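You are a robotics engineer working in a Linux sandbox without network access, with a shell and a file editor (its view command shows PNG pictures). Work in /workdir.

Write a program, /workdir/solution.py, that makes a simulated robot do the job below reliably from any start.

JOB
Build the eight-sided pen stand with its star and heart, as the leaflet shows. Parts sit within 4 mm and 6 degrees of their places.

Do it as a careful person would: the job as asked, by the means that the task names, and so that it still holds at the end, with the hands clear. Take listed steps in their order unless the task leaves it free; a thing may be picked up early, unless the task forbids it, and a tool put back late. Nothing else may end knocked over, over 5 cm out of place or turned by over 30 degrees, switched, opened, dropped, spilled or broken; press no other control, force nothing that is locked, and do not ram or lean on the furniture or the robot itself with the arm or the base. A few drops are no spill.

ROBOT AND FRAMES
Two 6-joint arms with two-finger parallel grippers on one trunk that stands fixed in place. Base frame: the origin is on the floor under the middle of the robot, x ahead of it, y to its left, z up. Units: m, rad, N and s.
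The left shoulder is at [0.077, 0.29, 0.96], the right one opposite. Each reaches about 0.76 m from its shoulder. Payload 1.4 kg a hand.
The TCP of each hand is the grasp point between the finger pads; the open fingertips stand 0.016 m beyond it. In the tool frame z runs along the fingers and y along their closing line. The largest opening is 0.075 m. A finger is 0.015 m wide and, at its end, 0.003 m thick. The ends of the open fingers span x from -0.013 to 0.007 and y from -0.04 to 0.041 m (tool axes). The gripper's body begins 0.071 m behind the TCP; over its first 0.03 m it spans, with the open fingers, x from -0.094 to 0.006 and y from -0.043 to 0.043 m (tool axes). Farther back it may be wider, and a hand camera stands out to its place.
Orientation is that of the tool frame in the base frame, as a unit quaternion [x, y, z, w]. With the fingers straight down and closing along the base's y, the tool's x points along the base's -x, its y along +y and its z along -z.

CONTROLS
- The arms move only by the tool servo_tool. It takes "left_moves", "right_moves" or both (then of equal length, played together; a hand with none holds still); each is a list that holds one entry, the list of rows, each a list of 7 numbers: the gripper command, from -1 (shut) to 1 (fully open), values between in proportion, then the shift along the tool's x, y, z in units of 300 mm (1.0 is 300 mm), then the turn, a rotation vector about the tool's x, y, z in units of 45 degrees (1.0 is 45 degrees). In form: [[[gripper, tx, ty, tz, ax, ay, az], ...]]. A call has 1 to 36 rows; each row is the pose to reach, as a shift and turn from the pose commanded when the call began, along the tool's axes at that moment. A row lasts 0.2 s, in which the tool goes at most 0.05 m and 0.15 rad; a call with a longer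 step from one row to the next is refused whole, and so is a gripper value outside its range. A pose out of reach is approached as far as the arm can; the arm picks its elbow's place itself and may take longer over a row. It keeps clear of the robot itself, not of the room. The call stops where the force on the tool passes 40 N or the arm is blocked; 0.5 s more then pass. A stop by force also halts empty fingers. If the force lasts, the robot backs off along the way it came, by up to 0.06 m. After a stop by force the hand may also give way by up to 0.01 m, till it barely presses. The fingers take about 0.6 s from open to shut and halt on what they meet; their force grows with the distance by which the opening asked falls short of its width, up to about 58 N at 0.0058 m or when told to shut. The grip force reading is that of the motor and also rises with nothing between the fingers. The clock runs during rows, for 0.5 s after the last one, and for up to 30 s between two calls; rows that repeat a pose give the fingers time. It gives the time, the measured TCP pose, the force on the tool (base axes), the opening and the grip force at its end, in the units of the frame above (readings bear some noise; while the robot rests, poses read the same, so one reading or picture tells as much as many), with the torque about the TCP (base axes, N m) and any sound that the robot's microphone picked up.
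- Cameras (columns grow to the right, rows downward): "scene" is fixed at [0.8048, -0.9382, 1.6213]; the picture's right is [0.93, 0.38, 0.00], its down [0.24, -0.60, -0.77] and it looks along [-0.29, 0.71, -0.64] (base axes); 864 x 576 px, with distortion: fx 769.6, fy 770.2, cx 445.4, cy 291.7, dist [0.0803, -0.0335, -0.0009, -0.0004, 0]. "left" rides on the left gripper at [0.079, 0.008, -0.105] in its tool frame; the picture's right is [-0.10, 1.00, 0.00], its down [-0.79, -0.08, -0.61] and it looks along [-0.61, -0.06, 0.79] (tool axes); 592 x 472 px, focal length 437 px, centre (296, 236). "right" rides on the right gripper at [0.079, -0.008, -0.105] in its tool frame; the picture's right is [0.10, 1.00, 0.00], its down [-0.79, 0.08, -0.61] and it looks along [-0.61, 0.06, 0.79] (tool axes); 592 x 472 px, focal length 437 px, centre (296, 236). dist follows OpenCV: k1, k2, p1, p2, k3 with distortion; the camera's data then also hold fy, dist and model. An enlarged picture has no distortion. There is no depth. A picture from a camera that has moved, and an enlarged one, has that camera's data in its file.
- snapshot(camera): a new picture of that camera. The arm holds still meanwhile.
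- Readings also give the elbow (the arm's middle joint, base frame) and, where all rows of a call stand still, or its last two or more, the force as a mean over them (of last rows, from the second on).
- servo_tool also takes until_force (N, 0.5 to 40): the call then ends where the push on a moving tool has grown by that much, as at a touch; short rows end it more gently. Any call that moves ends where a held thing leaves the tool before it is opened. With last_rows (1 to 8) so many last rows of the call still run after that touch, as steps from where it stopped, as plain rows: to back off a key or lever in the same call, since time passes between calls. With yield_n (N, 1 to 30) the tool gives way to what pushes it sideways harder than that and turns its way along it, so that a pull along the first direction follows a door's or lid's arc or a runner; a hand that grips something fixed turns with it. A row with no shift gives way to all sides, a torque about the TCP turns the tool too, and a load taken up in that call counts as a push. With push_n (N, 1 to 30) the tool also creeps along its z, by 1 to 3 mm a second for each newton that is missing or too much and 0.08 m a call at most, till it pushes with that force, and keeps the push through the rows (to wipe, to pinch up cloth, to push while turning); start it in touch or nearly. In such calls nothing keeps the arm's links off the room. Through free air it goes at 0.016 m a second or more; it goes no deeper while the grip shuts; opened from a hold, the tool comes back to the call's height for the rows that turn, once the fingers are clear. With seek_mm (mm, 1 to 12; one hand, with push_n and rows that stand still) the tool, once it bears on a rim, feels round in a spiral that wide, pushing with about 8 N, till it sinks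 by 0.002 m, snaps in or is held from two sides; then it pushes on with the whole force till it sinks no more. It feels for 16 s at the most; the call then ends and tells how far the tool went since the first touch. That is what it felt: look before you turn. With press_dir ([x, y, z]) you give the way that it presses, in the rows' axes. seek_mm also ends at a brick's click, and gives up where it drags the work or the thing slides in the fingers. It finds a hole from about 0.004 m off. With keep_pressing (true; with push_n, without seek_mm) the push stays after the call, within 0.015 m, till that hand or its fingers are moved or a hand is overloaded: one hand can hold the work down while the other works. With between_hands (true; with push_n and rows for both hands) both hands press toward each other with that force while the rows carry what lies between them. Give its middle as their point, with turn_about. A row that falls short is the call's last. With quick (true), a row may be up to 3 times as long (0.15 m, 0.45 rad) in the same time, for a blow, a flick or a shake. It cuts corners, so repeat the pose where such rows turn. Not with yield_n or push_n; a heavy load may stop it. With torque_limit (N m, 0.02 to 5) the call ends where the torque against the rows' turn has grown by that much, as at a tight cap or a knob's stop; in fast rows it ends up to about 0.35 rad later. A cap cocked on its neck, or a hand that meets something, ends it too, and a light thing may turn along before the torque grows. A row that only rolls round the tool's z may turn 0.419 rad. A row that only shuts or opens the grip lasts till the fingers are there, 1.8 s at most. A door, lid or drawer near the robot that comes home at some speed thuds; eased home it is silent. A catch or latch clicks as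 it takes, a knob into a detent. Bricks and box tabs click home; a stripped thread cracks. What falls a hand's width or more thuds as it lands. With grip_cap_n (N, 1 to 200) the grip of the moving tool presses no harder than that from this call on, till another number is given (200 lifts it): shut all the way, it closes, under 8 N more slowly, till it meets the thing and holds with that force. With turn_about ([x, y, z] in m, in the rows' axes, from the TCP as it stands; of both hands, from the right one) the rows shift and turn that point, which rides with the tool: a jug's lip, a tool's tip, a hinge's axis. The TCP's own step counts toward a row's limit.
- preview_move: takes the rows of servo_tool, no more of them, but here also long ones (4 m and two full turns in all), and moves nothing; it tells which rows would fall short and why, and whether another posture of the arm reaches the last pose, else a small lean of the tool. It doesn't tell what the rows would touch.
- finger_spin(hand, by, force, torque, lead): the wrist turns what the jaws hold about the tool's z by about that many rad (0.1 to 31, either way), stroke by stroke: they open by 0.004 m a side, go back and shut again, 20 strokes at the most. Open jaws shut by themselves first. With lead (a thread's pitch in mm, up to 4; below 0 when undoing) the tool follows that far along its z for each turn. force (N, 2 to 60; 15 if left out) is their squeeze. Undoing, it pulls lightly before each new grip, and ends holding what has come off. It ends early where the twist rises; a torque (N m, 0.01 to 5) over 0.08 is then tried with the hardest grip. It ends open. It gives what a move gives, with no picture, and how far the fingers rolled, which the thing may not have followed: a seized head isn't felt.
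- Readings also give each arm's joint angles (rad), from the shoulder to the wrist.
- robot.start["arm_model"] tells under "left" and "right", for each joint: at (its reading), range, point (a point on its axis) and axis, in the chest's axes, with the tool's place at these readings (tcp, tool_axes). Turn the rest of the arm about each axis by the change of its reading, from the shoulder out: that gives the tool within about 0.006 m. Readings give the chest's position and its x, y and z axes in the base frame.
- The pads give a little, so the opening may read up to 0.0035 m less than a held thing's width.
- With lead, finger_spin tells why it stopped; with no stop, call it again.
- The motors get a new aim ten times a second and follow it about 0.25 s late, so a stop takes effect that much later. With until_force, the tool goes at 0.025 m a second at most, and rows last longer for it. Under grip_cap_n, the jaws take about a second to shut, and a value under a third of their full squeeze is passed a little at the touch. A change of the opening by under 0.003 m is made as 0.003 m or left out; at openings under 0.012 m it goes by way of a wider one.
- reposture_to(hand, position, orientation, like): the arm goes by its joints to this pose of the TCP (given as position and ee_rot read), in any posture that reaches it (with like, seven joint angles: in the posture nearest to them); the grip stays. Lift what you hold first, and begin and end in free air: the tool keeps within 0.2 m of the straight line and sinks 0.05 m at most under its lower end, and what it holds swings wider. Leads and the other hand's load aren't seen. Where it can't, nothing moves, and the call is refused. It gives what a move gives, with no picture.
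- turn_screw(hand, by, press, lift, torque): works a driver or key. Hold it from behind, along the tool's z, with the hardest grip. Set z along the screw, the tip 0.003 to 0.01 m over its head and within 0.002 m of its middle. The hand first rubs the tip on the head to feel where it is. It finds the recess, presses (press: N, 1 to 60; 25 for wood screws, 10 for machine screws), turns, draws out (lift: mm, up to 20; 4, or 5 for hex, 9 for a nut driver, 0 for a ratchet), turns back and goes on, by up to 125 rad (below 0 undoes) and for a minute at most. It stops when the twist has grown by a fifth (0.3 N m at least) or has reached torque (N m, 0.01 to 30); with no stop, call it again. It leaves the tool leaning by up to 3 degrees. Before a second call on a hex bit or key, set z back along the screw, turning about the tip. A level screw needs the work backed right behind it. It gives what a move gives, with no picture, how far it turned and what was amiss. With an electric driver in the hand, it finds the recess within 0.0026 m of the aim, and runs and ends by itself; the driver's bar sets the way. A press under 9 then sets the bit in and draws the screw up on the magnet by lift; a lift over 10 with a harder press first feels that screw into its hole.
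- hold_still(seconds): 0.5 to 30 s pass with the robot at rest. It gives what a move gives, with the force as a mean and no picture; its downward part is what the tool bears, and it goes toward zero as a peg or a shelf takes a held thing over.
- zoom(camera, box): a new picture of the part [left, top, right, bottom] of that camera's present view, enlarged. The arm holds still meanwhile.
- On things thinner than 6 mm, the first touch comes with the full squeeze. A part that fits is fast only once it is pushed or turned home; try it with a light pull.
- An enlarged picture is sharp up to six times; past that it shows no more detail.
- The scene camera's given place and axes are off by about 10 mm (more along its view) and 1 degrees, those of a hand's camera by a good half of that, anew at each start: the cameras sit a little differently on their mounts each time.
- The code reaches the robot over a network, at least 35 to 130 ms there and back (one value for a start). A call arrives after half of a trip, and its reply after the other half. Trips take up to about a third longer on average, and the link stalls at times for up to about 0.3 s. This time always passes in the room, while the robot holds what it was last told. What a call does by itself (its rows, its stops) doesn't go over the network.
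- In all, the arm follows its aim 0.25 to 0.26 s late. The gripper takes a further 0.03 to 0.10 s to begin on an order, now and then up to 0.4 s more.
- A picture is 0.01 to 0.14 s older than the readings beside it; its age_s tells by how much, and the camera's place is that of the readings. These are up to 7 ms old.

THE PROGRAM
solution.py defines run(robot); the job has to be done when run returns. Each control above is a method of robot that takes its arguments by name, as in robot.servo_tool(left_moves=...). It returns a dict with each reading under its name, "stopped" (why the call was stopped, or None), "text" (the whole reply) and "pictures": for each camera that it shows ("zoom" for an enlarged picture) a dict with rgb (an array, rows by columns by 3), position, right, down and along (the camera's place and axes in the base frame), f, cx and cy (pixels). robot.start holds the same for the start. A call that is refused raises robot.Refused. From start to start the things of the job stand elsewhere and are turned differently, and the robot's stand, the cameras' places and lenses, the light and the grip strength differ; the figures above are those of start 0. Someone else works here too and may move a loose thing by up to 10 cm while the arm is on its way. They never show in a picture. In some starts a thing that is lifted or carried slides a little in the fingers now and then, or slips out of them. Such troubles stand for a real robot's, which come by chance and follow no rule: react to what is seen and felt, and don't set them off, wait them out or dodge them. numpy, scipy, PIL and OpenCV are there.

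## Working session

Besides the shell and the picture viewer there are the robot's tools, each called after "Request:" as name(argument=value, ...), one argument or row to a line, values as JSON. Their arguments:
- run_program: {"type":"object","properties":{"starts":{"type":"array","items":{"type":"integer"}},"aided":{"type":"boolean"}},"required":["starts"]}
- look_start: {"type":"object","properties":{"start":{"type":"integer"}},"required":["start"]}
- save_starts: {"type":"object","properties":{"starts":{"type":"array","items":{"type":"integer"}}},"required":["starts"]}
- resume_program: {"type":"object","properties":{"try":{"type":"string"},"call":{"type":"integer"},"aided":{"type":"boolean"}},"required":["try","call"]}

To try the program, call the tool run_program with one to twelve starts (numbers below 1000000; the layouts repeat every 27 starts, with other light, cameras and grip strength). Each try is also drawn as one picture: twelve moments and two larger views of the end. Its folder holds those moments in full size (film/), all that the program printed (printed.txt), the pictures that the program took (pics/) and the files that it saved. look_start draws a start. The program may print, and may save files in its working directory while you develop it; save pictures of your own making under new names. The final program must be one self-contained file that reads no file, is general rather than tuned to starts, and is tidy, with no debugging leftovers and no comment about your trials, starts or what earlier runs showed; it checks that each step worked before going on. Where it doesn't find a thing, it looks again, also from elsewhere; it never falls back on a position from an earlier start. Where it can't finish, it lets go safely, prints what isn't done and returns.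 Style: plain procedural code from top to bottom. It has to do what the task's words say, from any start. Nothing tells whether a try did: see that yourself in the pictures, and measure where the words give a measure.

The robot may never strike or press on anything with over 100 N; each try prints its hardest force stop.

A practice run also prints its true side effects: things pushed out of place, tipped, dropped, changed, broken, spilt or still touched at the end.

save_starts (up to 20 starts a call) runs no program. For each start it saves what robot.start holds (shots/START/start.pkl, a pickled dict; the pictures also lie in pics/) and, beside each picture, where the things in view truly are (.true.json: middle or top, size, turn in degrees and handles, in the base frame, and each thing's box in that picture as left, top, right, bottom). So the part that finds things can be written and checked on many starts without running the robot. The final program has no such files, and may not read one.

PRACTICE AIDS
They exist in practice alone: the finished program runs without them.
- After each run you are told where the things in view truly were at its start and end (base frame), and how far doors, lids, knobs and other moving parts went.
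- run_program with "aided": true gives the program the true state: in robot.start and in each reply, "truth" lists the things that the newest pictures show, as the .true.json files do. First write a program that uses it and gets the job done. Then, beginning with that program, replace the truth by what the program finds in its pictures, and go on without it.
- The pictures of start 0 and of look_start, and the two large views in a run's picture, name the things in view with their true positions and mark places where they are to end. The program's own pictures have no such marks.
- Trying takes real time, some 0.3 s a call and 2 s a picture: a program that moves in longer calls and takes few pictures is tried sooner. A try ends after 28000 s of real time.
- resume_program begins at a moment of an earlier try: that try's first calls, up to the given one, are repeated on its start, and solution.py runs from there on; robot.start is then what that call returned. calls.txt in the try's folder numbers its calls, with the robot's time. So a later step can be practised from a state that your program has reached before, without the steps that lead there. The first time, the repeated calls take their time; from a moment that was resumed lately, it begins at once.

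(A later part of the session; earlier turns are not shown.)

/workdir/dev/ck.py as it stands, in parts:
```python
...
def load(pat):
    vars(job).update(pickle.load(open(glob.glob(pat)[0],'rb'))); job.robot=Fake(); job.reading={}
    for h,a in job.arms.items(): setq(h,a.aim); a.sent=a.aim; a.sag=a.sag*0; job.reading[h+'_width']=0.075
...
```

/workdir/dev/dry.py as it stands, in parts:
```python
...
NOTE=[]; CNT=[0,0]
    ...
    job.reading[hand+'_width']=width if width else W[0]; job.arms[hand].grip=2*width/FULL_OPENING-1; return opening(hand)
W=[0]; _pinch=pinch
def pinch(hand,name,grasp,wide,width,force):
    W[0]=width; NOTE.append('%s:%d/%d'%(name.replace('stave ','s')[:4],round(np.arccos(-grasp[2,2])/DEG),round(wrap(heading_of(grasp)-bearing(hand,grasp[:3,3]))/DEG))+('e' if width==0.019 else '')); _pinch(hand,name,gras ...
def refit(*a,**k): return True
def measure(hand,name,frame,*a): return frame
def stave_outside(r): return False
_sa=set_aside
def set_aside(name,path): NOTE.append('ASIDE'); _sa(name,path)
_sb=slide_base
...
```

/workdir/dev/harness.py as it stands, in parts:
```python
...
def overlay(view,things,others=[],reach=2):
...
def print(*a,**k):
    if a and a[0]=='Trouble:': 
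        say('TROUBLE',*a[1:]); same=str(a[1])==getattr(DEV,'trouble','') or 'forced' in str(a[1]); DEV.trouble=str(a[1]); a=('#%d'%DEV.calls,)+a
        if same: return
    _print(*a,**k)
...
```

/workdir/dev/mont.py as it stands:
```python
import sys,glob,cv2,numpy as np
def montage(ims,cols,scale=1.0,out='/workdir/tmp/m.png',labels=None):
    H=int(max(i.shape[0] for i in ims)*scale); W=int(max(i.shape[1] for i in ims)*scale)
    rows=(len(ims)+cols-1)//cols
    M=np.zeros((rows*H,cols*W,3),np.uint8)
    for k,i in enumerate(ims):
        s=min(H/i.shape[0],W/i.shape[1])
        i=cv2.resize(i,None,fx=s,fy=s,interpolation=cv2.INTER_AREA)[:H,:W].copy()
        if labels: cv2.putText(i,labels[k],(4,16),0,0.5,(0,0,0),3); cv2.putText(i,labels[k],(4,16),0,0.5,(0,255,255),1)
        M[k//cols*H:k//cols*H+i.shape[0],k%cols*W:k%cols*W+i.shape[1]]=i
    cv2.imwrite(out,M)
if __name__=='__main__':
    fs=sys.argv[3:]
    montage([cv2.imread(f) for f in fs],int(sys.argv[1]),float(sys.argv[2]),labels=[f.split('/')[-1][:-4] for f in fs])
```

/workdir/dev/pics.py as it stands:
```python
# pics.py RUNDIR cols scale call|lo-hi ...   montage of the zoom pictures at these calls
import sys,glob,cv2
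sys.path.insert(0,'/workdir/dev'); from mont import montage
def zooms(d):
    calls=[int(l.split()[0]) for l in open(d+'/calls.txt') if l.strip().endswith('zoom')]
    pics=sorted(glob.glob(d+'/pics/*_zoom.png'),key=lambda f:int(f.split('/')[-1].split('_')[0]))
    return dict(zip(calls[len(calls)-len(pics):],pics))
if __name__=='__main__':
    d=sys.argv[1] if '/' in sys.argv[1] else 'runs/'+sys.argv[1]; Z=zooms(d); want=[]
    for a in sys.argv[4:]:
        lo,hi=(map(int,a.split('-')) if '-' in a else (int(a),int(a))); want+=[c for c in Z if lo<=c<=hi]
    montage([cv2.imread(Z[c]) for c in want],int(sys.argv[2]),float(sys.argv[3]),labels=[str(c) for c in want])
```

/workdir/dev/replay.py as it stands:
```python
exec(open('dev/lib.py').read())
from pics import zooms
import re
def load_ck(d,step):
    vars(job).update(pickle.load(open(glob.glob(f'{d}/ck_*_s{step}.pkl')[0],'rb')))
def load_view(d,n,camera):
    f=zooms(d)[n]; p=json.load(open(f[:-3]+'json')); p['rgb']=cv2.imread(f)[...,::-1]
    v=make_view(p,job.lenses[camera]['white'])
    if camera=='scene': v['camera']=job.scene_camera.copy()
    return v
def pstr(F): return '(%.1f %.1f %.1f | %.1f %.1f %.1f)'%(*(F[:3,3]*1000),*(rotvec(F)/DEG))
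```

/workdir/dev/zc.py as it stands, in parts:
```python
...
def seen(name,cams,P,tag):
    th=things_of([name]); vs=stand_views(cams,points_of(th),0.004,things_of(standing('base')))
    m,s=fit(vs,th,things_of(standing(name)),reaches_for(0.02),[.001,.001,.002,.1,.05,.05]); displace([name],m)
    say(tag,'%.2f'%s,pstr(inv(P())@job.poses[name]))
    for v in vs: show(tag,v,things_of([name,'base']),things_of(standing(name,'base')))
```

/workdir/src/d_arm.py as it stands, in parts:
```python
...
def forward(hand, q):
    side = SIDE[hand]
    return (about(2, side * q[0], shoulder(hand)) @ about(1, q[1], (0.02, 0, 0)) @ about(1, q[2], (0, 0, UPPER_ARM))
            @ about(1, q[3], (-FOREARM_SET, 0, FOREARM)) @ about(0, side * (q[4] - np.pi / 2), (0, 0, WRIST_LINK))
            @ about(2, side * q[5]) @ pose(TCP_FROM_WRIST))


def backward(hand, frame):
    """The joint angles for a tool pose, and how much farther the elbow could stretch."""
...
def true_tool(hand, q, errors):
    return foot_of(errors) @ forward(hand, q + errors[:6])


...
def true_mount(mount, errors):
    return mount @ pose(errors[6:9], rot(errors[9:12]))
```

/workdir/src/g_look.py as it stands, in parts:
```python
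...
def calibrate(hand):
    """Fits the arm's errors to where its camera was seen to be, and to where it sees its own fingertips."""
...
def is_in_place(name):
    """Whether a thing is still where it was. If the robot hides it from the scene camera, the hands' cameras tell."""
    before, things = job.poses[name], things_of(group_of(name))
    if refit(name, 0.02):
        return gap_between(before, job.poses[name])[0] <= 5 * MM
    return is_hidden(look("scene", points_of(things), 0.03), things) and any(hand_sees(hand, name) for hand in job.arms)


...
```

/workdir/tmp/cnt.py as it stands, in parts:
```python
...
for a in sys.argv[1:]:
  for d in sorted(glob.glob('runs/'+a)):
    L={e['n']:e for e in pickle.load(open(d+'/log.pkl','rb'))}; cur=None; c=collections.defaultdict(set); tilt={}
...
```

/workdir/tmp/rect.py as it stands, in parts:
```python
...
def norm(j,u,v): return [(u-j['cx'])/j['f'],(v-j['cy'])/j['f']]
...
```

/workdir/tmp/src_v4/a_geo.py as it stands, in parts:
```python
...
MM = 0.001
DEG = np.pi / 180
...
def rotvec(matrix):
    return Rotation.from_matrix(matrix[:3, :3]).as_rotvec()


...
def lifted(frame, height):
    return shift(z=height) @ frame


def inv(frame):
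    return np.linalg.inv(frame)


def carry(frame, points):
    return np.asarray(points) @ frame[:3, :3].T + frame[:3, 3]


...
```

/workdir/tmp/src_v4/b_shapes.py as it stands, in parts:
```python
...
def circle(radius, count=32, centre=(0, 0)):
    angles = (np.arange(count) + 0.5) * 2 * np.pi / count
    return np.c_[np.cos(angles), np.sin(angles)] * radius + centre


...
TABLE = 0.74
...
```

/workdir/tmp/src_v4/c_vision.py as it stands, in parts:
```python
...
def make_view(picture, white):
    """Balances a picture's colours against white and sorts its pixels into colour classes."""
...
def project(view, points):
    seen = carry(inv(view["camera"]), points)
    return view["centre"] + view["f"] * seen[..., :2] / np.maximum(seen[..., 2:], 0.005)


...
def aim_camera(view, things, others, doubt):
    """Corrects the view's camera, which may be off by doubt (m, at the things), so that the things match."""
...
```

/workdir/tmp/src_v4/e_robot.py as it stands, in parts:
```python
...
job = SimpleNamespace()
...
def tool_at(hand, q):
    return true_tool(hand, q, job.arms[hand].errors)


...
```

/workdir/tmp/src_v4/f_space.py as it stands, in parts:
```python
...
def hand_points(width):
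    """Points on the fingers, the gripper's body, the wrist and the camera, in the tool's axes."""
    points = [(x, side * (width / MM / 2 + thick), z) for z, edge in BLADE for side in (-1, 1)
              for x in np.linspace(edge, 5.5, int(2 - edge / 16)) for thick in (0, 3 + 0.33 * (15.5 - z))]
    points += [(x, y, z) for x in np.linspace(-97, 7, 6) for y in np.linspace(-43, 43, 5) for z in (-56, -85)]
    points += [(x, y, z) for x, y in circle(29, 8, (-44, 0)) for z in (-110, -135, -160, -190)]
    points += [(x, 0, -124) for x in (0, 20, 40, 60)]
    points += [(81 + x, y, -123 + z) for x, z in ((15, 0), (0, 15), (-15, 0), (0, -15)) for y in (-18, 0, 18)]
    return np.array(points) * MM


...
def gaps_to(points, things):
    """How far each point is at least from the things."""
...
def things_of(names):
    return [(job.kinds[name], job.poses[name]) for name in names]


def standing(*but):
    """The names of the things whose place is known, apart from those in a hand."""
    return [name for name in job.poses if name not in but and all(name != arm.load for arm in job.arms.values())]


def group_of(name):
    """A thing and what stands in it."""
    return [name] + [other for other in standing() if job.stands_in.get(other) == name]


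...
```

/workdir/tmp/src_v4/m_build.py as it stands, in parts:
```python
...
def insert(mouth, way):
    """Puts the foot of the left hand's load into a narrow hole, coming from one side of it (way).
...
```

View /workdir/tmp/m.png

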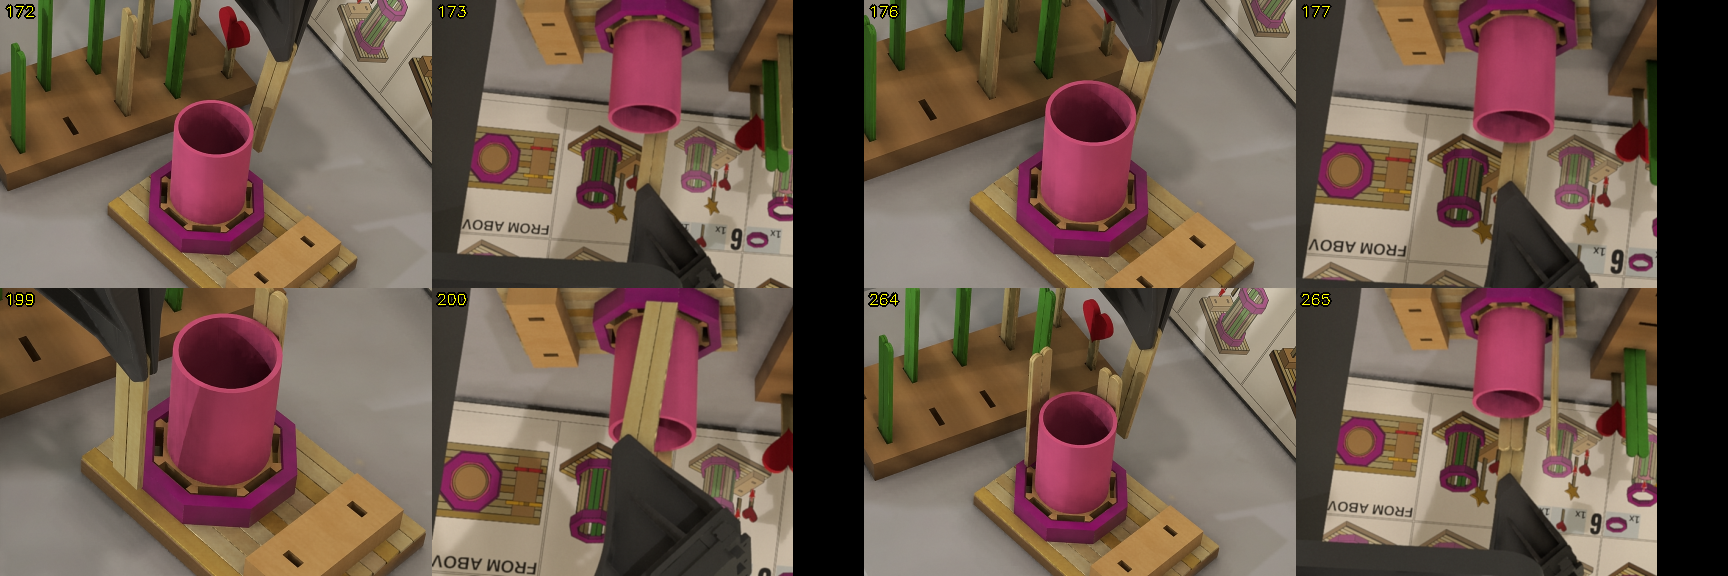

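```bash
cd /workdir && cat > tmp/cal1.py <<'E'
exec(open('dev/replay.py').read())
for d in sys.argv[1:]:
    load_ck('runs/'+d,1)
    for hand,arm in job.arms.items():
        print(d,hand,'joint offs deg',arm.errors[:6]/DEG,'cam',arm.errors[6:9]/MM,arm.errors[9:12]/DEG,'foot',arm.errors[12:15]/MM,arm.errors[15:]/DEG)
        for q,c,p in arm.sightings:
            slip=tool_at(hand,q)@true_mount(arm.mount,arm.errors)@inv(c)
            raw=forward(hand,q)@arm.mount@inv(c)
            print('   q',q,'res',(carry(slip,p)-p)/MM,rotvec(slip)/DEG,'raw',(carry(raw,p)-p)/MM,rotvec(raw)/DEG)
        print('   aim',arm.aim)
E
sed -i 's/^for d in/np.set_printoptions(precision=2)\nfor d in/' tmp/cal1.py; python3 tmp/cal1.py 073_start346 073_start344
```

```text
073_start346 left joint offs deg [-0.63 -0.03  0.81  3.65  0.51  0.04] cam [5.15 4.78 0.75] [-0.41 -0.19 -0.47] foot [19.6   5.68 -3.04] [ 0.13 -0.02 -0.01]
   q [0.56 0.54 1.22 1.03 1.58 0.02] res [-0.52 -0.1  -0.12] [-0.11  0.13  0.04] raw [ -5.04 -28.19  15.18] [-2.33 -3.34 -0.89]
   q [0.83 0.81 0.77 1.32 1.96 1.11] res [-0.26 -0.18  0.27] [ 0.16  0.36 -0.06] raw [ -8.11 -38.84   8.86] [-3.16 -1.74 -0.87]
   q [0.84 0.28 1.6  0.78 1.9  0.66] res [ 0.43 -0.19  0.95] [ 0.11 -0.03  0.06] raw [ -8.37 -37.54  17.9 ] [-3.02 -2.35 -0.8 ]
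   q [ 0.41  0.33  1.47  0.9   1.33 -0.53] res [-0.16  0.67 -1.2 ] [-0.23 -0.02 -0.01] raw [ -0.07 -21.76  16.82] [-1.92 -4.15 -0.89]
   q [ 0.31  0.72  0.94  1.24  1.16 -1.16] res [ 1.02  0.05 -0.04] [-0.41 -0.05  0.12] raw [  3.18 -16.69  10.43] [-1.95 -4.63 -0.68]
   q [0.6  0.38 1.54 0.71 1.58 0.04] res [-0.5  -0.25  0.08] [-0.03 -0.06 -0.03] raw [ -6.19 -29.1   18.47] [-2.35 -3.45 -0.94]
   aim [ 0.36 -0.17  1.87  1.13  1.45 -0.43]
073_start346 right joint offs deg [-0.4  -5.14  5.28 -5.37  1.65  4.52] cam [-3.67  4.42 -4.54] [0.3  1.6  0.27] foot [ -9.74  23.55 -13.53] [ 0.12  0.07 -0.01]
   q [0.6  0.64 1.08 1.08 1.57 0.01] res [-2.09  0.1  -0.97] [ 0.03  0.11 -0.  ] raw [-10.49 -23.   -19.4 ] [-3.89  3.41  3.97]
   q [ 0.34  0.88  0.71  1.41  1.2  -1.09] res [ 0.05 -0.07  0.1 ] [-1.37  0.44  0.15] raw [-12.17 -14.92 -10.1 ] [-1.63  3.    3.8 ]
   q [ 0.35  0.4   1.5   0.92  1.24 -0.69] res [8.37 6.91 8.38] [ 0.05 -1.95  0.19] raw [ 2.22 -5.6  -2.22] [-1.42  0.59  3.9 ]
   q [0.74 0.59 1.09 1.18 1.77 0.44] res [ 1.   -1.    0.41] [ 0.32 -0.38  0.07] raw [ -6.77 -25.95 -17.43] [-4.67  3.59  4.  ]
   q [ 0.56  0.62  1.22  0.97  1.53 -0.12] res [-1.96 -1.38 -2.31] [-0.11  0.22 -0.2 ] raw [ -9.15 -22.02 -19.57] [-3.62  3.43  3.79]
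   aim [-0.37  0.09  1.57  1.5   1.29 -1.37]
073_start344 left joint offs deg [-1.25 -0.24  0.27 -0.97  1.21  2.26] cam [ 0.21 -0.37  9.93] [-0.39 -0.71  0.19] foot [-24.13  -1.34  -2.3 ] [ 0.09 -0.15  0.03]
   q [0.6  0.46 1.34 1.   1.57 0.01] res [-0.35 -1.24 -0.88] [-0.09  0.01 -0.2 ] raw [ -1.42 -12.27  -3.33] [ 0.47  1.33 -3.3 ]
   q [0.86 0.82 0.81 1.33 1.96 1.07] res [-0.87 -0.25  0.51] [0.11 0.3  0.08] raw [ -2.75 -12.37  -4.39] [ 0.97  2.61 -2.74]
   q [0.82 0.33 1.54 0.86 1.86 0.55] res [0.98 1.5  0.18] [-0.16  0.14  0.1 ] raw [-0.77 -8.9  -6.41] [ 0.95  1.89 -2.89]
   q [ 0.41  0.44  1.33  1.04  1.29 -0.63] res [ 0.58  0.79 -0.1 ] [-0.14 -0.18  0.09] raw [ 5.21 -8.44  1.86] [-0.09  0.47 -2.93]
   q [ 0.59  0.47  1.43  0.83  1.54 -0.06] res [-0.2  -0.66  0.24] [-0.03 -0.08 -0.09] raw [ -0.32 -11.36  -2.36] [ 0.57  1.09 -3.2 ]
   aim [ 0.3  -0.01  1.73  1.21  1.41 -0.6 ]
073_start344 right joint offs deg [ 0.88 -0.18  1.03  2.79  0.16 -0.37] cam [-3.2   4.5  14.57] [-0.21 -0.45 -0.37] foot [ 4.97 -0.81 -1.05] [-0.07 -0.04  0.01]
   q [0.61 0.47 1.33 0.98 1.57 0.01] res [-0.45  0.77  0.28] [0.08 0.04 0.23] raw [ 5.24  3.79 19.52] [ 2.76 -2.22 -0.79]
   q [ 0.33  0.66  1.04  1.2   1.17 -1.07] res [ 0.46 -0.32 -0.48] [ 0.27  0.1  -0.13] raw [ 19.33 -12.08   8.73] [ 1.52 -2.54 -1.09]
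   q [ 0.36  0.22  1.68  0.75  1.25 -0.59] res [-0.43  0.61 -0.12] [-0.07 -0.03 -0.01] raw [11.86 -7.34 17.29] [ 1.55 -2.62 -0.88]
   q [0.79 0.37 1.43 0.93 1.82 0.6 ] res [-0.28  0.23  0.86] [ 0.02  0.13 -0.06] raw [ 1.26 14.79 18.5 ] [ 3.42 -1.9  -0.98]
   q [0.6  0.39 1.56 0.71 1.57 0.03] res [ 0.71 -1.54 -0.49] [0.16 0.2  0.04] raw [ 5.29  0.53 18.91] [ 2.83 -2.09 -0.87]
   aim [-0.34 -0.06  1.77  1.35  1.31 -1.46]
```

```bash
cd /workdir && cat > tmp/cal2.py <<'E'
exec(open('dev/replay.py').read())
np.set_printoptions(precision=2)
d='runs/073_start346'
load_ck(d,1); arm=job.arms['right']; S=list(arm.sightings); E0=arm.errors.copy()
Z=zooms(d); ims=[]
names=["holder","base","liner"]+group_of("holder")[1:]
for n,(q,c,p) in zip((27,29,31,33,35),S):
    j=json.load(open(Z[n][:-3]+'json')); v=load_view(d,n,'right'); print(n,j.get('age_s'),'read cam vs q',pstr(inv(forward('right',q)@arm.mount)@v['camera']))
    v['camera']=c; ims.append(overlay(v,things_of(names),[]))
load_ck(d,3); arm=job.arms['right']
v=load_view(d,173,'right'); read=v['camera'].copy(); q=backward('right',read@inv(arm.mount))[0]
def cam(e): return true_tool('right',q,e)@true_mount(arm.mount,e)
arm.sightings=S[:2]+S[3:]; arm.errors=np.zeros(18)
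for _ in range(4): calibrate('right')
E1=arm.errors.copy(); print('without 3',E1[:6]/DEG,E1[6:9]/MM,E1[9:12]/DEG,E1[12:15]/MM)
v['camera']=cam(E1); print('share',aim_camera(v,things_of(['base','liner']),things_of(standing('base','liner')),0.05)); 
p=job.poses['base'][:3,3]
for n,e in (('with',E0),('without',E1),('raw',0*E0)):
    slip=cam(e)@inv(v['camera']); print(n,(carry(slip,p)-p)/MM,rotvec(slip)/DEG)
ims.append(overlay(v,things_of(['base','liner']),[]))
montage(ims,3,0.6)
E
python3 tmp/cal2.py
```

```text
27 0.053 read cam vs q (0.3 0.8 0.5 | -0.1 0.0 -0.1)
29 0.025 read cam vs q (-0.1 1.2 1.3 | -0.0 0.0 -0.0)
31 0.042 read cam vs q (1.4 -0.5 0.7 | 0.3 0.3 0.3)
33 0.037 read cam vs q (-0.1 0.4 0.4 | -0.1 0.1 0.1)
35 0.031 read cam vs q (-0.3 1.0 0.6 | -0.0 0.1 -0.0)
without 3 [-0.52 -0.54 -1.39 -2.82  0.35  3.71] [-0.03  3.11 -4.47] [-0.21  0.29  0.04] [-18.01  12.32 -10.49]
share 0.9140461215932913
with [-22.7   16.57 -35.16] [-1.33  2.23  0.34]
without [-6.25  7.13 -9.07] [-0.23  0.8   0.11]
raw [-38.44  27.98 -16.6 ] [1.14 3.98 4.01]
```

View /workdir/tmp/m.png

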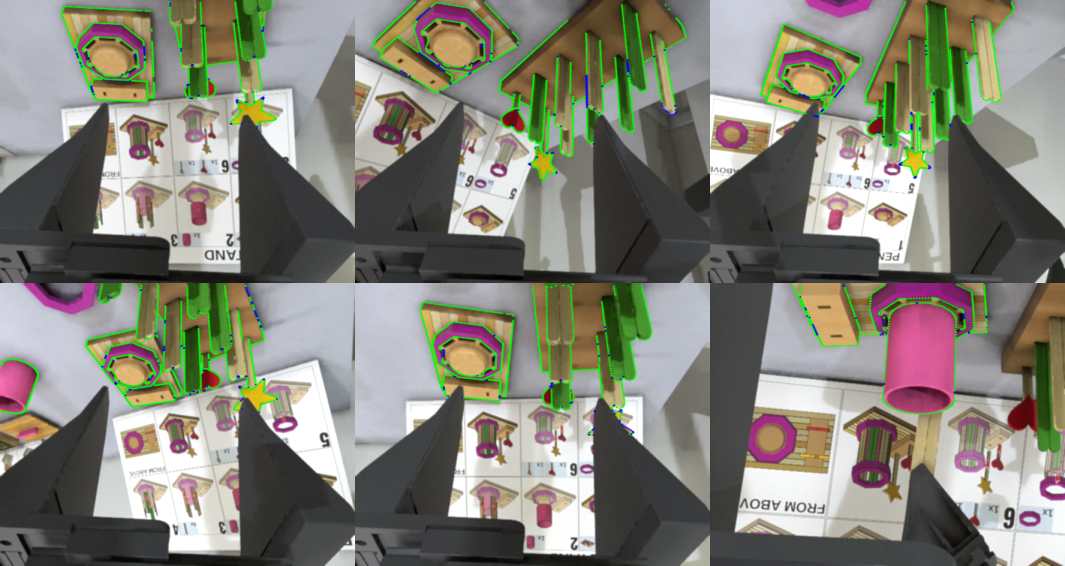

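```bash
cd /workdir && cat > tmp/cal3.py <<'E'
exec(open('dev/replay.py').read())
np.set_printoptions(precision=1)
rows=[];seen=set()
for f in sorted(glob.glob('runs/*/ck_*_s1.pkl'),reverse=True):
    d=f.split('/')[1]; s=d.split('start')[1]
    if s in seen: continue
    try: J=pickle.load(open(f,'rb'))
    except Exception: continue
    for hand,arm in J['arms'].items():
        if len(arm.errors)!=18 or not arm.sightings or len(arm.sightings[0])!=3: continue
        seen.add(s); R=[]
        for q,c,p in arm.sightings:
            slip=true_tool(hand,q,arm.errors)@true_mount(arm.mount,arm.errors)@inv(c)
            R.append((np.linalg.norm(carry(slip,p)-p)/MM,np.linalg.norm(rotvec(slip))/DEG))
        R=np.array(R); rows.append((R[:,0].max(),d,hand,R[:,0],R[:,1],np.abs(arm.errors[:6]).max()/DEG))
rows.sort(key=lambda r:-r[0]); print(len(rows),np.percentile([r[0] for r in rows],[50,75,90,95]), np.bincount([len(r[3]) for r in rows]))
for r in rows[:14]: print(r[1],r[2],r[3],r[4],'%.1f'%r[5])
E
python3 tmp/cal3.py
```

```text
242 [1.4 1.7 2.2 2.3] [  0   0   0   4  31 116  88   0   1   0   0   0   2]
073_start346 right [ 2.3  0.1 13.7  1.5  3.3] [0.1 1.4 2.  0.5 0.3] 5.4
049_start52 left [2.3 1.6 3.1 1.1 1.  0.6] [0.2 0.4 0.4 0.3 0.5 0.1] 5.5
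061_start242 left [1.1 1.1 2.8 1.2 0.8] [0.3 0.5 0.3 0.2 0.2] 3.8
036_start90 left [1.6 1.  2.7 0.8 0.6 0.9] [0.2 0.3 0.4 0.2 0.4 0.1] 2.1
040_start141 left [1.  1.5 2.5 1.  0.8] [0.2 0.4 0.3 0.4 0.2] 3.2
033_start60 left [1.1 1.4 2.5 0.9 0.7] [0.3 0.5 0.2 0.3 0.1] 3.5
067_start317 left [1.4 0.7 2.5 1.  0.5 1.5] [0.3 0.2 0.2 0.2 0.3 0.1] 3.0
040_start143 left [1.  1.5 2.4 1.4 0.7 1.5] [0.1 0.4 0.3 0.1 0.3 0.3] 4.4
059_start296 left [1.5 1.1 2.4 1.4 0.8] [0.3 0.4 0.3 0.3 0.2] 3.4
038_start114 left [1.3 1.5 2.4 1.  0.7] [0.2 0.6 0.2 0.3 0.1] 3.6
025_start38 left [1.3 0.9 2.3 1.2 0.7] [0.2 0.4 0.2 0.3 0.2] 2.3
061_start140 left [0.7 1.  2.3 1.  1.5] [0.1 0.4 0.2 0.3 0.1] 2.8
049_start53 left [1.  1.1 2.3 1.  0.8] [0.3 0.4 0.2 0.4 0.2] 3.7
024_start32 left [1.5 0.9 2.3 1.1 1. ] [0.2 0.2 0.1 0.3 0.1] 2.5
```

```bash
cd /workdir && cat > tmp/c344.py <<'E'
exec(open('dev/replay.py').read())
np.set_printoptions(precision=1)
d='runs/073_start344'; load_ck(d,2)
L=pickle.load(open(d+'/log.pkl','rb'))
for e in L:
    if e['n'] in (99,100,108,109,116,125,126,137,138,143,144):
        T=tool_at('right',e['q']); own=hand_points(0.055); P=carry(T,own); g=gaps_to(P,things_of(standing('liner'))); k=g.argmin(); j=P[:,2].argmin()
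        print(e['n'],e['by'][-2:],'q',e['q']/DEG,'sent-q',(e['path'][-1]-e['q'])/DEG,'gap %.0f'%(g[k]/MM),own[k]/MM,'low %.0f'%((P[j,2]-TABLE)/MM),own[j]/MM,P[j]/MM)
E
python3 tmp/c344.py; python3 dev/mont.py 2 1.2 runs/073_start344/film/04_*.png runs/073_start344/film/05_*.png; python3 - <<'E'
import cv2,glob,sys
sys.path.insert(0,'/workdir/dev'); from mont import montage; from pics import zooms
d='/workdir/runs/073_start344'; Z=zooms(d)
ims=[cv2.resize(cv2.imread(f)[100:320,130:460],None,fx=2.5,fy=2.5,interpolation=cv2.INTER_CUBIC) for f in sorted(glob.glob(d+'/film/0[57]_*.png'))]+[cv2.imread(Z[n]) for n in (110,111)]
montage(ims,2,0.75)
E
```

```text
99 ['step_through', 'play'] q [ 35.   36.6 125.6 -54.8  89.8   0.4] sent-q [-0.1  0.5  0.2 -0.2 -0.4 -0. ] gap 36 [ 5.5 30.5 15.5] low 42 [  96.   18. -123.] [349.8 -71.3 782.3]
100 ['step_through', 'play'] q [ 35.   37.5 125.5 -56.6  89.9   0.4] sent-q [-0.1  1.2 -0.   0.  -0.4 -0. ] gap 35 [ 5.5 30.5 15.5] low 39 [  96.   18. -123.] [351.7 -69.7 778.6]
108 ['step_through', 'play'] q [ 35.1  38.  126.8 -60.1  89.5   0.3] sent-q [ 0.2  0.6 -0.3 -1.2 -0.2 -0.4] gap 37 [ 5.5 30.5 15.5] low 35 [  96.   18. -123.] [351.6 -68.9 775.4]
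109 ['step_through', 'play'] q [ 35.2  39.3 126.7 -62.4  89.7   0.4] sent-q [ 0.1  1.1 -0.4 -0.5 -0.3 -0.4] gap 35 [ 5.5 30.5 15.5] low 31 [  96.   18. -123.] [353.7 -66.6 770.7]
116 ['step_through', 'play'] q [ 35.3  41.3 129.1 -71.1  90.1   0.2] sent-q [-0.5  0.9 -0.5 -1.2 -0.9 -0.2] gap 38 [ 5.5 30.5 15.5] low 22 [  96.   18. -123.] [355.4 -65.4 762.2]
125 ['step_through', 'play'] q [ 35.2  45.9 130.2 -82.1  89.6   0.2] sent-q [ 0.2  0.6 -0.5 -1.1  0.6 -0.3] gap 38 [ 5.5 30.5 15.5] low 8 [  96.   18. -123.] [360.8 -62.  747.6]
126 ['step_through', 'play'] q [ 35.1  46.5 130.1 -83.6  89.5   0.2] sent-q [ 0.3  2.  -0.9 -1.   0.7 -0.3] gap 40 [ 5.5 30.5 15.5] low 7 [  96.   18. -123.] [363.  -61.1 747. ]
137 ['step_through', 'play'] q [ 35.3  46.7 130.2 -84.4  90.1   0.1] sent-q [ 0.2  0.9 -0.4 -1.3  0.3  0.2] gap 41 [ 5.5 30.5 15.5] low 7 [  96.   18. -123.] [363.3 -60.1 746.6]
138 ['lower_onto', 'settle'] q [ 35.2  46.7 130.5 -85.2  90.1  -0. ] sent-q [ 0.  -0.1 -0.   0.3 -0.2  0.2] gap 42 [ 5.5 30.5 15.5] low 7 [  96.   18. -123.] [363.9 -61.  746.9]
143 ['step_through', 'play'] q [ 35.   46.6 130.7 -84.7  89.8   0.1] sent-q [-0.3  1.3 -0.8 -1.1 -0.4 -0.1] gap 40 [ 5.5 30.5 15.5] low 6 [  96.   18. -123.] [362.5 -62.5 746.3]
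144 ['lower_onto', 'settle'] q [ 35.1  46.6 130.5 -84.8  89.8   0. ] sent-q [-0.1  0.3  0.1 -0.2 -0.2  0.1] gap 42 [ 5.5 30.5 15.5] low 7 [  96.   18. -123.] [363.7 -61.4 747. ]
```

View /workdir/tmp/m.png

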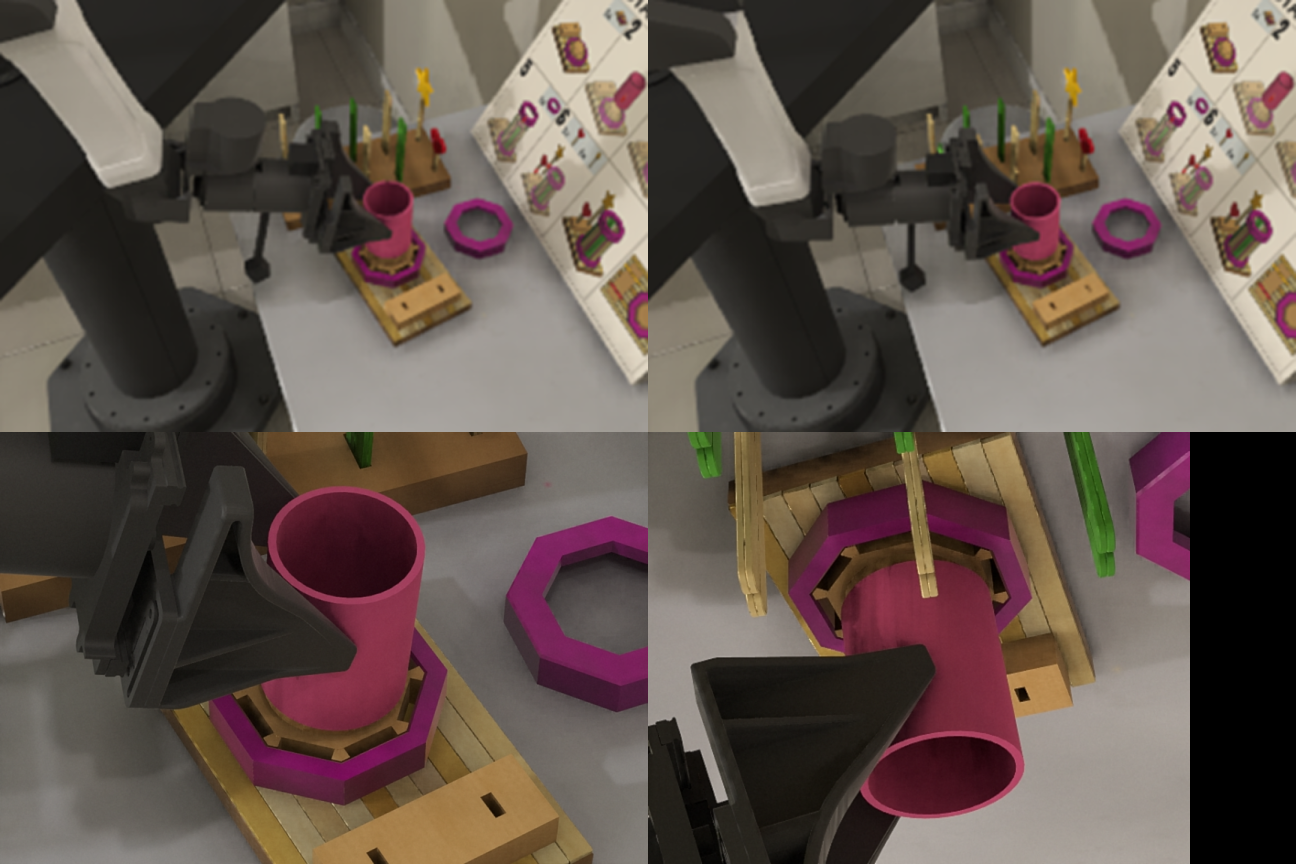

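```bash
cd /workdir && cat > tmp/hand.py <<'E'
exec(open('dev/replay.py').read())
load_ck('runs/073_start344',2)
ims=[]
for d,qr,ql,zs in (('runs/072_start344',[0.695,1.14,0.719,0.358,1.532,-0.033],0,(467,469)),('runs/071_start344',[0.693,1.154,0.49,0.562,1.532,-0.033],0,(468,470))):
    def pic(f):
        p=json.load(open(f[:-3]+'json')); p['rgb']=cv2.imread(f)[...,::-1]; return p
    pr=pic(glob.glob(d+'/pics/*_right.png')[-1] if 0 else sorted(glob.glob(d+'/pics/*_right.png'))[-1]); vr=make_view(pr,job.lenses['right']['white'])
    q=backward('right',vr['camera']@inv(job.arms['right'].mount))[0]; T=tool_at('right',q)
    for cam,f in (('scene',f'{d}/pics/{zs[0]}_zoom.png'),('left',f'{d}/pics/{zs[1]}_left.png')):
        p=pic(f); v=make_view(p,job.lenses[cam]['white'])
        if cam=='scene': v['camera']=job.scene_camera
        else:
            a=job.arms['left']; v['camera']=tool_at('left',backward('left',v['camera']@inv(a.mount))[0])@true_mount(a.mount,a.errors)
        im=cv2.resize(np.clip(p['rgb'][...,::-1]*1.8,0,255).astype(np.uint8),None,fx=3,fy=3,interpolation=cv2.INTER_CUBIC)
        for u in project(v,carry(T,hand_points(0.034))): cv2.circle(im,tuple(((u+.5)*3-.5).astype(int)),3,(0,255,0),-1)
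        c=project(v,carry(T,np.array([(0.079,-0.008,-0.105)])))[0]; cv2.circle(im,tuple(((c+.5)*3-.5).astype(int)),4,(0,0,255),-1)
        c=((c+.5)*3).astype(int); x0,y0=max(c[0]-220,0),max(c[1]-(330 if cam=='scene' else 150),0)
        ims.append(im[y0:y0+520,x0:x0+640])
montage(ims,2,0.9)
E
python3 tmp/hand.py
```

```text
(no output)
```

View /workdir/tmp/m.png

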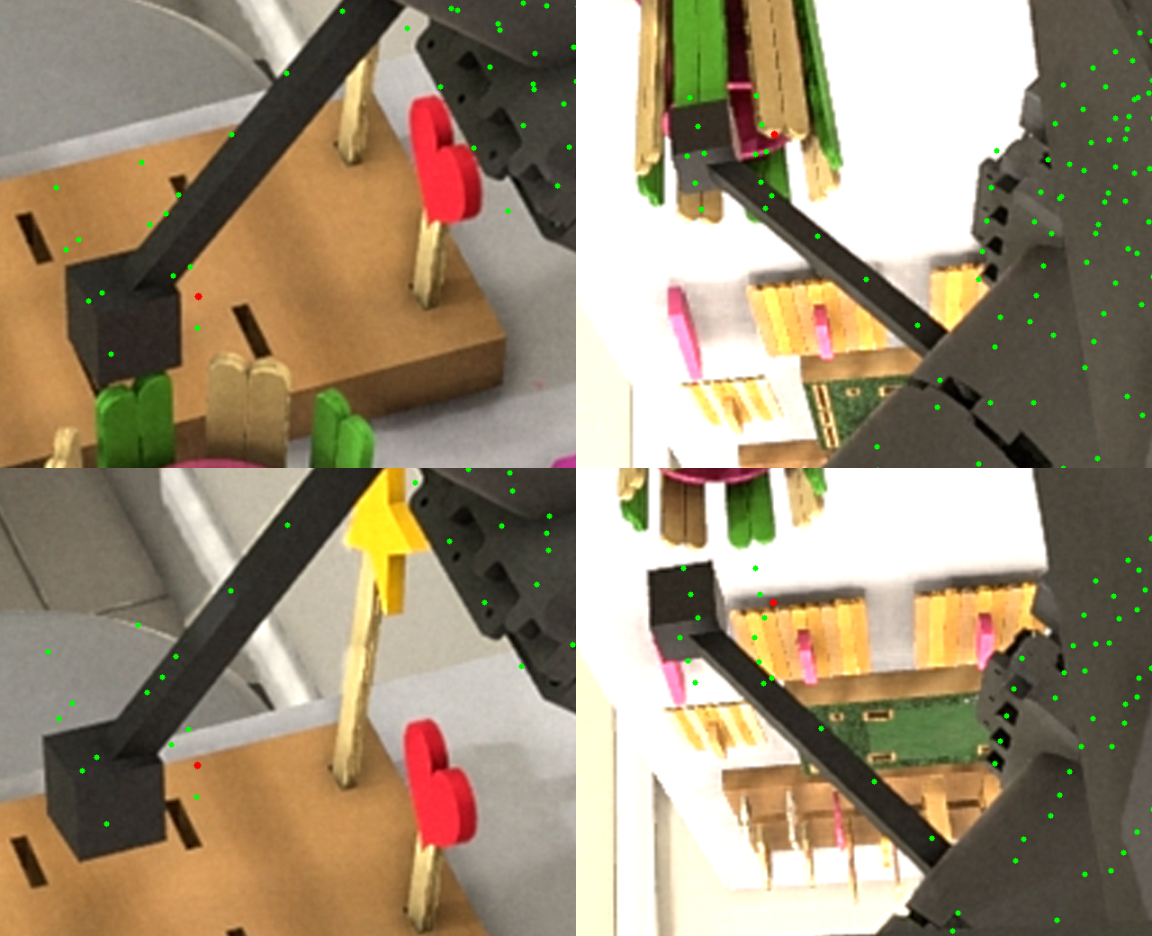

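```bash
cd /workdir && grep -n "sight(\|misses\|hand_points(" src/*.py | cut -c1-170; awk '/^def lay_down/,/^def pass_over/' src/k_fallen.py | head -60; sed -n 1,60p src/b_shapes.py | grep -n -i "liner\|boss\|base" ; python3 - <<'E'
import re,glob,numpy as np
low=tot=0; per={}
for f in sorted(glob.glob('/workdir/runs/0[56]*/log.txt')):
    v=[float(m.group(1).split()[1]) for m in re.finditer(r'measure +\[([^\]]*)\]',open(f).read()) if len(m.group(1).split())==3]
    if v: per[f.split('/')[3]]=(len(v),int((np.array(v)<40).sum()))
print(len(per),sum(a for a,b in per.values()),sum(b for a,b in per.values()),{k:v for k,v in per.items() if v[1]})
E
```

```text
src/f_space.py:16:def hand_points(width):
src/f_space.py:63:    return np.vstack([hand_points(width)] + load)
src/g_look.py:95:def sight(hand, view, names, doubt):
src/g_look.py:123:        sight(hand, view, names, 0.03 if arm.sightings else 0.06)
src/g_room.py:41:    return (in_reach(hand, [frame, lifted(frame, 0.03)]) and clear_of_leaflet(carry(frame, hand_points(FULL_OPENING)))
src/h_start.py:12:    job.fitted, job.misses = set(), []
src/i_handle.py:90:def misses_like(grasp):
src/i_handle.py:92:    return sum(np.hypot(*np.divide(gap_between(grasp, missed), (0.02, 15 * DEG))) < 1 for missed in job.misses)
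src/i_handle.py:106:    job.misses.append(grasp)
src/i_handle.py:109:    job.misses.clear()
src/j_base.py:167:        merit = (count + min(gap, 0.006) / 0.01) / (1 + 2 * misses_like(grasp))
src/k_fallen.py:64:    body = np.array([point for point in hand_points(wide) if point[2] < -0.03])
src/k_fallen.py:70:            if not misses_like(grasp) and in_reach(hand, [grasp, lifted(grasp, 0.03)]) and clear_of_leaflet(carry(grasp, body)):
src/k_fallen.py:82:    job.misses.append(grasp)
src/k_fallen.py:89:    job.misses.clear()
src/k_fallen.py:124:    body, best, best_merit = hand_points(EDGE_OPENING), None, 0.01
def lay_down(hand):
    """Lays the stick in a hand as flat as it can on a free spot that suits the right hand."""
    arm = job.arms[hand]
    stick, choices = hull_points([(job.kinds[arm.load], arm.hold)]), []
    for x, y, swing, tilt in product(np.arange(0.3, 0.7, 0.025), np.arange(-0.3, 0.3, 0.025), range(-60, 61, 20), range(0, 61, 8)):
        spot = np.array([x, y, TABLE])
        if room_at(spot) > 0.02:
            goal = hand_pose(spot, bearing(hand, spot) + swing * DEG, tilt * DEG)
            heights = carry(goal, np.vstack([stick, TIP]))[:, 2]
            cost = (abs(np.hypot(*(spot - shoulder("right"))[:2]) - 0.48) + 3 * np.ptp(heights)
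                    + 0.1 * abs(wrap(heading_of(goal) - bearing("right", spot), np.pi)))
            choices.append((cost, lifted(goal, TABLE - heights.min())))

    def suits(goal):
        below = carry(goal, stick) * (1, 1, 0) + (TABLE + 6 * MM) * UP
        room = min(room_at(below).min(), gaps_to(below, things_of(standing())).min())
        return (in_reach(hand, [goal, lifted(goal, 0.03)]) and room > 0.018
                and clearances(hand, [lifted(goal, 0.012)], EDGE_OPENING)[0] > 0.008)

    goal = next(filter(suits, (goal for _, goal in sorted(choices, key=lambda entry: entry[0]))), None)
    if goal is None:
        raise Stuck(f"there is no free place for the {job.kinds[arm.load]} part")
    travel(hand, raised(hand, goal, 0.04, 0))
    step_through(hand, lifted(goal, 0.015), goal)
    let_go(hand, EDGE_OPENING, goal @ arm.hold)
    park(hand)


def plan_pass(right_hold, left_hold):
    """Poses of both tools at which a stick can go from the right hand to the left one; None if there are none."""
    body, best, best_merit = hand_points(EDGE_OPENING), None, 0.01
    for flip in (0, np.pi):
        relative = right_hold @ turn(z=flip) @ inv(left_hold)
        left_body = np.vstack([carry(relative @ shift(z=-back), body) for back in (0, 0.02, 0.04, 0.1)])
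        between_wrists = np.linalg.norm(carry(relative, -TCP_FROM_WRIST) + TCP_FROM_WRIST)
        if cKDTree(body).query(left_body)[0].min() < 0.02 or between_wrists < 0.15:
            continue
        for x, y, swing, tilt, roll in product((0.36, 0.44), (-0.06, 0.04), range(-40, 41, 20),
                                               range(0, 91, 15), range(-90, 91, 20)):
            spot = np.array([x, y, 0.98])
            right = hand_pose(spot, bearing("right", spot) + swing * DEG, tilt * DEG) @ turn(z=roll * DEG)
            merit = min(joints_for("left", right @ relative @ shift(z=-back))[1] for back in (0, 0.1))
            if merit > best_merit:
                merit = min(merit, joints_for("right", right)[1], joints_for("right", right @ shift(z=-0.04))[1])
            if merit > best_merit and gaps_to(carry(right, np.r_[body, left_body]), things_of(standing())).min() > 0.02:
                best, best_merit = (right, right @ relative), merit
    return best


def pass_over(name, right, left):
52:def base_shape():
26 1454 0 {}
```

```bash
cd /workdir && ls shots | sort -n | tr '\n' ' '; nproc; sed -n '/^SHAPES/,/^$/p' src/b_shapes.py | head -40
```

```text
0 1 2 3 4 5 6 7 8 9 10 11 12 13 14 15 16 17 18 19 400 401 402 403 404 405 406 407 408 409 410 411 412 413 414 415 416 417 418 419 434 435 452 461 462 479 488 489 506 515 516 533 542 543 560 569 570 587 596 597 2
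SHAPES = dict(base=base_shape(), holder=[prism(box(-52, 52, -112, 112), 0, 20, WOOD)],
              liner=[prism(circle(28.05, 40), 0, 72, PINK)], tipped=[prism(circle(28.05, 40), 0, 72, PINK, ON_SIDE)],
              rim=octagon_wall(26.5, 36, 11, 17.6, MAGENTA) + octagon_wall(36, 40, 0, 17.5, MAGENTA),
              plain=stave_shape(PALE), green=stave_shape(GREEN), stave=stave_shape(EITHER),
              star=star_shape(), heart=heart_shape())
```

```bash
cd /workdir && cp -r src src_v5 && python3 - <<'E'
def sub(f,a,b):
    s=open(f).read(); assert s.count(a)==1,(f,a,s.count(a)); open(f,'w').write(s.replace(a,b))
sub('src/f_space.py','''    points += [(x, 0, -124) for x in (0, 20, 40, 60)]
    points += [(81 + x, y, -123 + z) for x, z in ((15, 0), (0, 15), (-15, 0), (0, -15)) for y in (-18, 0, 18)]
''','''    points += [(x, 0, -124) for x in range(0, 71, 10)]
    points += [(x, y, z) for x, z in circle(13, 8, (91, -121)) for y in np.linspace(-19, 19, 5)]
''')
E
grep -n "def circle" -A4 src/b_shapes.py
python3 - <<'E'
s=open('/workdir/dev/dry.py').read()
s=s.replace("+('e' if width==0.019 else ''))","+('e' if width==0.019 else '')+camgap(grasp,name))")
s=s.replace("W=[0]; _pinch=pinch","""def camgap(grasp,name):
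    own=hand_points(0.03); own=own[own[:,0]>0.03]; g=min(gaps_to(carry(lifted(grasp,h),own),things_of(standing(name))).min() for h in (0,0.02,0.04,0.06,0.08))
    return '(c%.0f)'%(g/MM) if g<0.015 else ''
W=[0]; _pinch=pinch""")
s=s.replace("def refit(*a,**k): return True","def refit(*a,**k): return True\ndef is_in_place(n): return True")
s=s.replace("def set_aside(name,path): NOTE.append('ASIDE'); _sa(name,path)","def set_aside(name,path): NOTE.append('ASIDE'); _sa(name,path); NOTE.append('->%.2f,%.2f'%tuple(job.poses[name][:2,3]))")
open('/workdir/dev/dry.py','w').write(s)
E
```

```text
41:def circle(radius, count=32, centre=(0, 0)):
42-    angles = (np.arange(count) + 0.5) * 2 * np.pi / count
43-    return np.c_[np.cos(angles), np.sin(angles)] * radius + centre
44-
45-
```

Request:
save_starts(
  starts=[344,345,346],
)

```text
shots/344: start.pkl, pics/000_scene.true.json, pics/000_right.true.json, pics/000_left.true.json
shots/345: start.pkl, pics/000_scene.true.json, pics/000_right.true.json, pics/000_left.true.json
shots/346: start.pkl, pics/000_scene.true.json, pics/000_right.true.json, pics/000_left.true.json
```

```bash
cd /workdir && export OMP_NUM_THREADS=1 OPENBLAS_NUM_THREADS=1; (timeout 560 python3 dev/dry.py 0 1 2 3 4 5 6 7 8 9 10 11 12 13 > tmp/dryA.txt 2>&1 &) ; timeout 560 python3 dev/dry.py 14 15 16 17 18 19 344 345 346 401 402 403 404 > tmp/dryB.txt 2>&1; sleep 15; cat tmp/dryA.txt tmp/dryB.txt | sed -E 's/s[0-7]:[0-9]+\/-?[0-9]+e?\|/./g; s/s[0-7]:[0-9]+\/-?[0-9]+e? //g'
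```

```text
0 y40 base:35/61|line:45/0|........rim:45/-24|star:35/-30|hear:70/-27|| [238, 2112] 6s
1 y10 ASIDE line:45/0 ->0.55,-0.19 base:35/0|line:45/0|........rim:45/10|star:35/-26|hear:70/-23|| [249, 2235] 8s
2 y-30 base:35/0|line:45/0|........rim:45/-6|star:35/-19|hear:70/-17|| [238, 2123] 6s
3 y-0 base:35/0|line:50/0|........rim:45/5|star:35/-27|hear:70/-24|| [238, 2108] 6s
4 y-30 base:45/45|line:70/0(c8)|........rim:45/-16|star:35/-35|hear:70/-31|| [250, 2238] 7s
5 y-20 ASIDE rim:45/14 ->0.55,-0.26 base:40/0|line:45/0|..s1:45/-65(c12) ......rim:45/-8|star:40/-22|hear:70/-20|| [250, 2225] 8s
6 y-30 ASIDE line:45/0 ->0.68,-0.29 base:35/0|line:45/0|........rim:50/1|star:35/-27|hear:70/-24|| [249, 2226] 8s
7 y-30 base:35/46|line:70/-20|........rim:45/-11|star:35/-27|hear:70/-24|| [238, 2124] 7s
8 y20 base:35/0|line:55/0|..s1:45/-68(c12) ......rim:45/20|star:35/-18|hear:70/-16|| [238, 2121] 7s
9 y-30 ASIDE line:45/0 ->0.61,-0.17 base:50/0|line:45/0|..s2:45/-59(c12) ......ASIDE STUCK there is no place in reach for the rim [207, 1803] 10s
10 y-30 base:35/0|line:45/0|........rim:45/-1|star:35/-36|hear:70/-32|| [239, 2124] 7s
11 y-20 ASIDE line:45/0 ->0.58,-0.28 base:35/-15|line:45/0|STUCK the left hand cannot reach the plain part [35, 360] 3s
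12 y10 ASIDE line:45/0 ->0.67,-0.14 base:35/61 base:35/0|line:45/0|........rim:45/-19|star:35/-16|hear:70/-14|| [258, 2314] 8s
13 y-10 ASIDE line:45/0 ->0.53,-0.23 base:35/61(c10)|line:45/0|........rim:45/-25|star:35/-17|hear:70/-14|| [249, 2210] 8s
14 y-30 base:35/30|line:45/0|........rim:45/-8|star:35/-18|hear:70/-16|| [238, 2111] 6s
15 y-30 ASIDE rim:45/-1 ->0.70,-0.32 base:50/-15|line:45/0|........rim:45/-1|star:35/-24|hear:70/-21|| [250, 2250] 7s
16 y20 ASIDE line:45/0 ->0.53,-0.23 base:35/0|line:45/0|........rim:45/7|star:35/-17|hear:70/-15|| [249, 2224] 7s
17 y-10 ASIDE line:45/0 ->0.65,-0.11 base:35/0|line:45/0|........rim:45/17|star:35/-20|hear:70/-18|| [249, 2227] 7s
18 y-30 base:40/0|line:60/0(c10)|........rim:45/12|star:40/-16|hear:70/-14|| [238, 2119] 6s
19 y-10 base:35/0|line:45/0|........rim:45/17|star:35/-19|hear:70/-16|| [238, 2096] 6s
344 y-10 ASIDE rim:45/13 ->0.58,0.11 base:35/0|ASIDE STUCK there is no place in reach for the liner [23, 258] 12s
345 y-0 base:35/0|line:60/0|..ASIDE rim:45/3 ->0.65,-0.13 ......rim:45/-19(c13)|star:35/-42|hear:70/-38|| [251, 2239] 8s
346 y10 ASIDE rim:45/12 ->0.61,-0.22 base:45/45 base:35/0|line:45/0|....s2:45/-65e(c12) ....rim:45/-12|star:40/-21|hear:70/-19|| [259, 2329] 8s
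401 y-30 base:35/-15|line:55/0|........rim:45/-21|star:35/-27|hear:70/-24|| [238, 2111] 7s
402 y-10 base:35/0|line:55/0|........rim:45/15|star:35/-27|hear:70/-23|| [238, 2106] 6s
403 y-30 ASIDE line:45/0 ->0.71,-0.25 base:55/-30|line:45/0|........rim:45/-10|star:35/-15|hear:70/-13|| [249, 2254] 7s
404 y-30 ASIDE rim:45/36 ->0.64,-0.23 base:35/-15|line:45/0|..s1:45/-66(c12) ......rim:45/-10|star:40/-16|hear:70/-14|| [250, 2232] 7s
```

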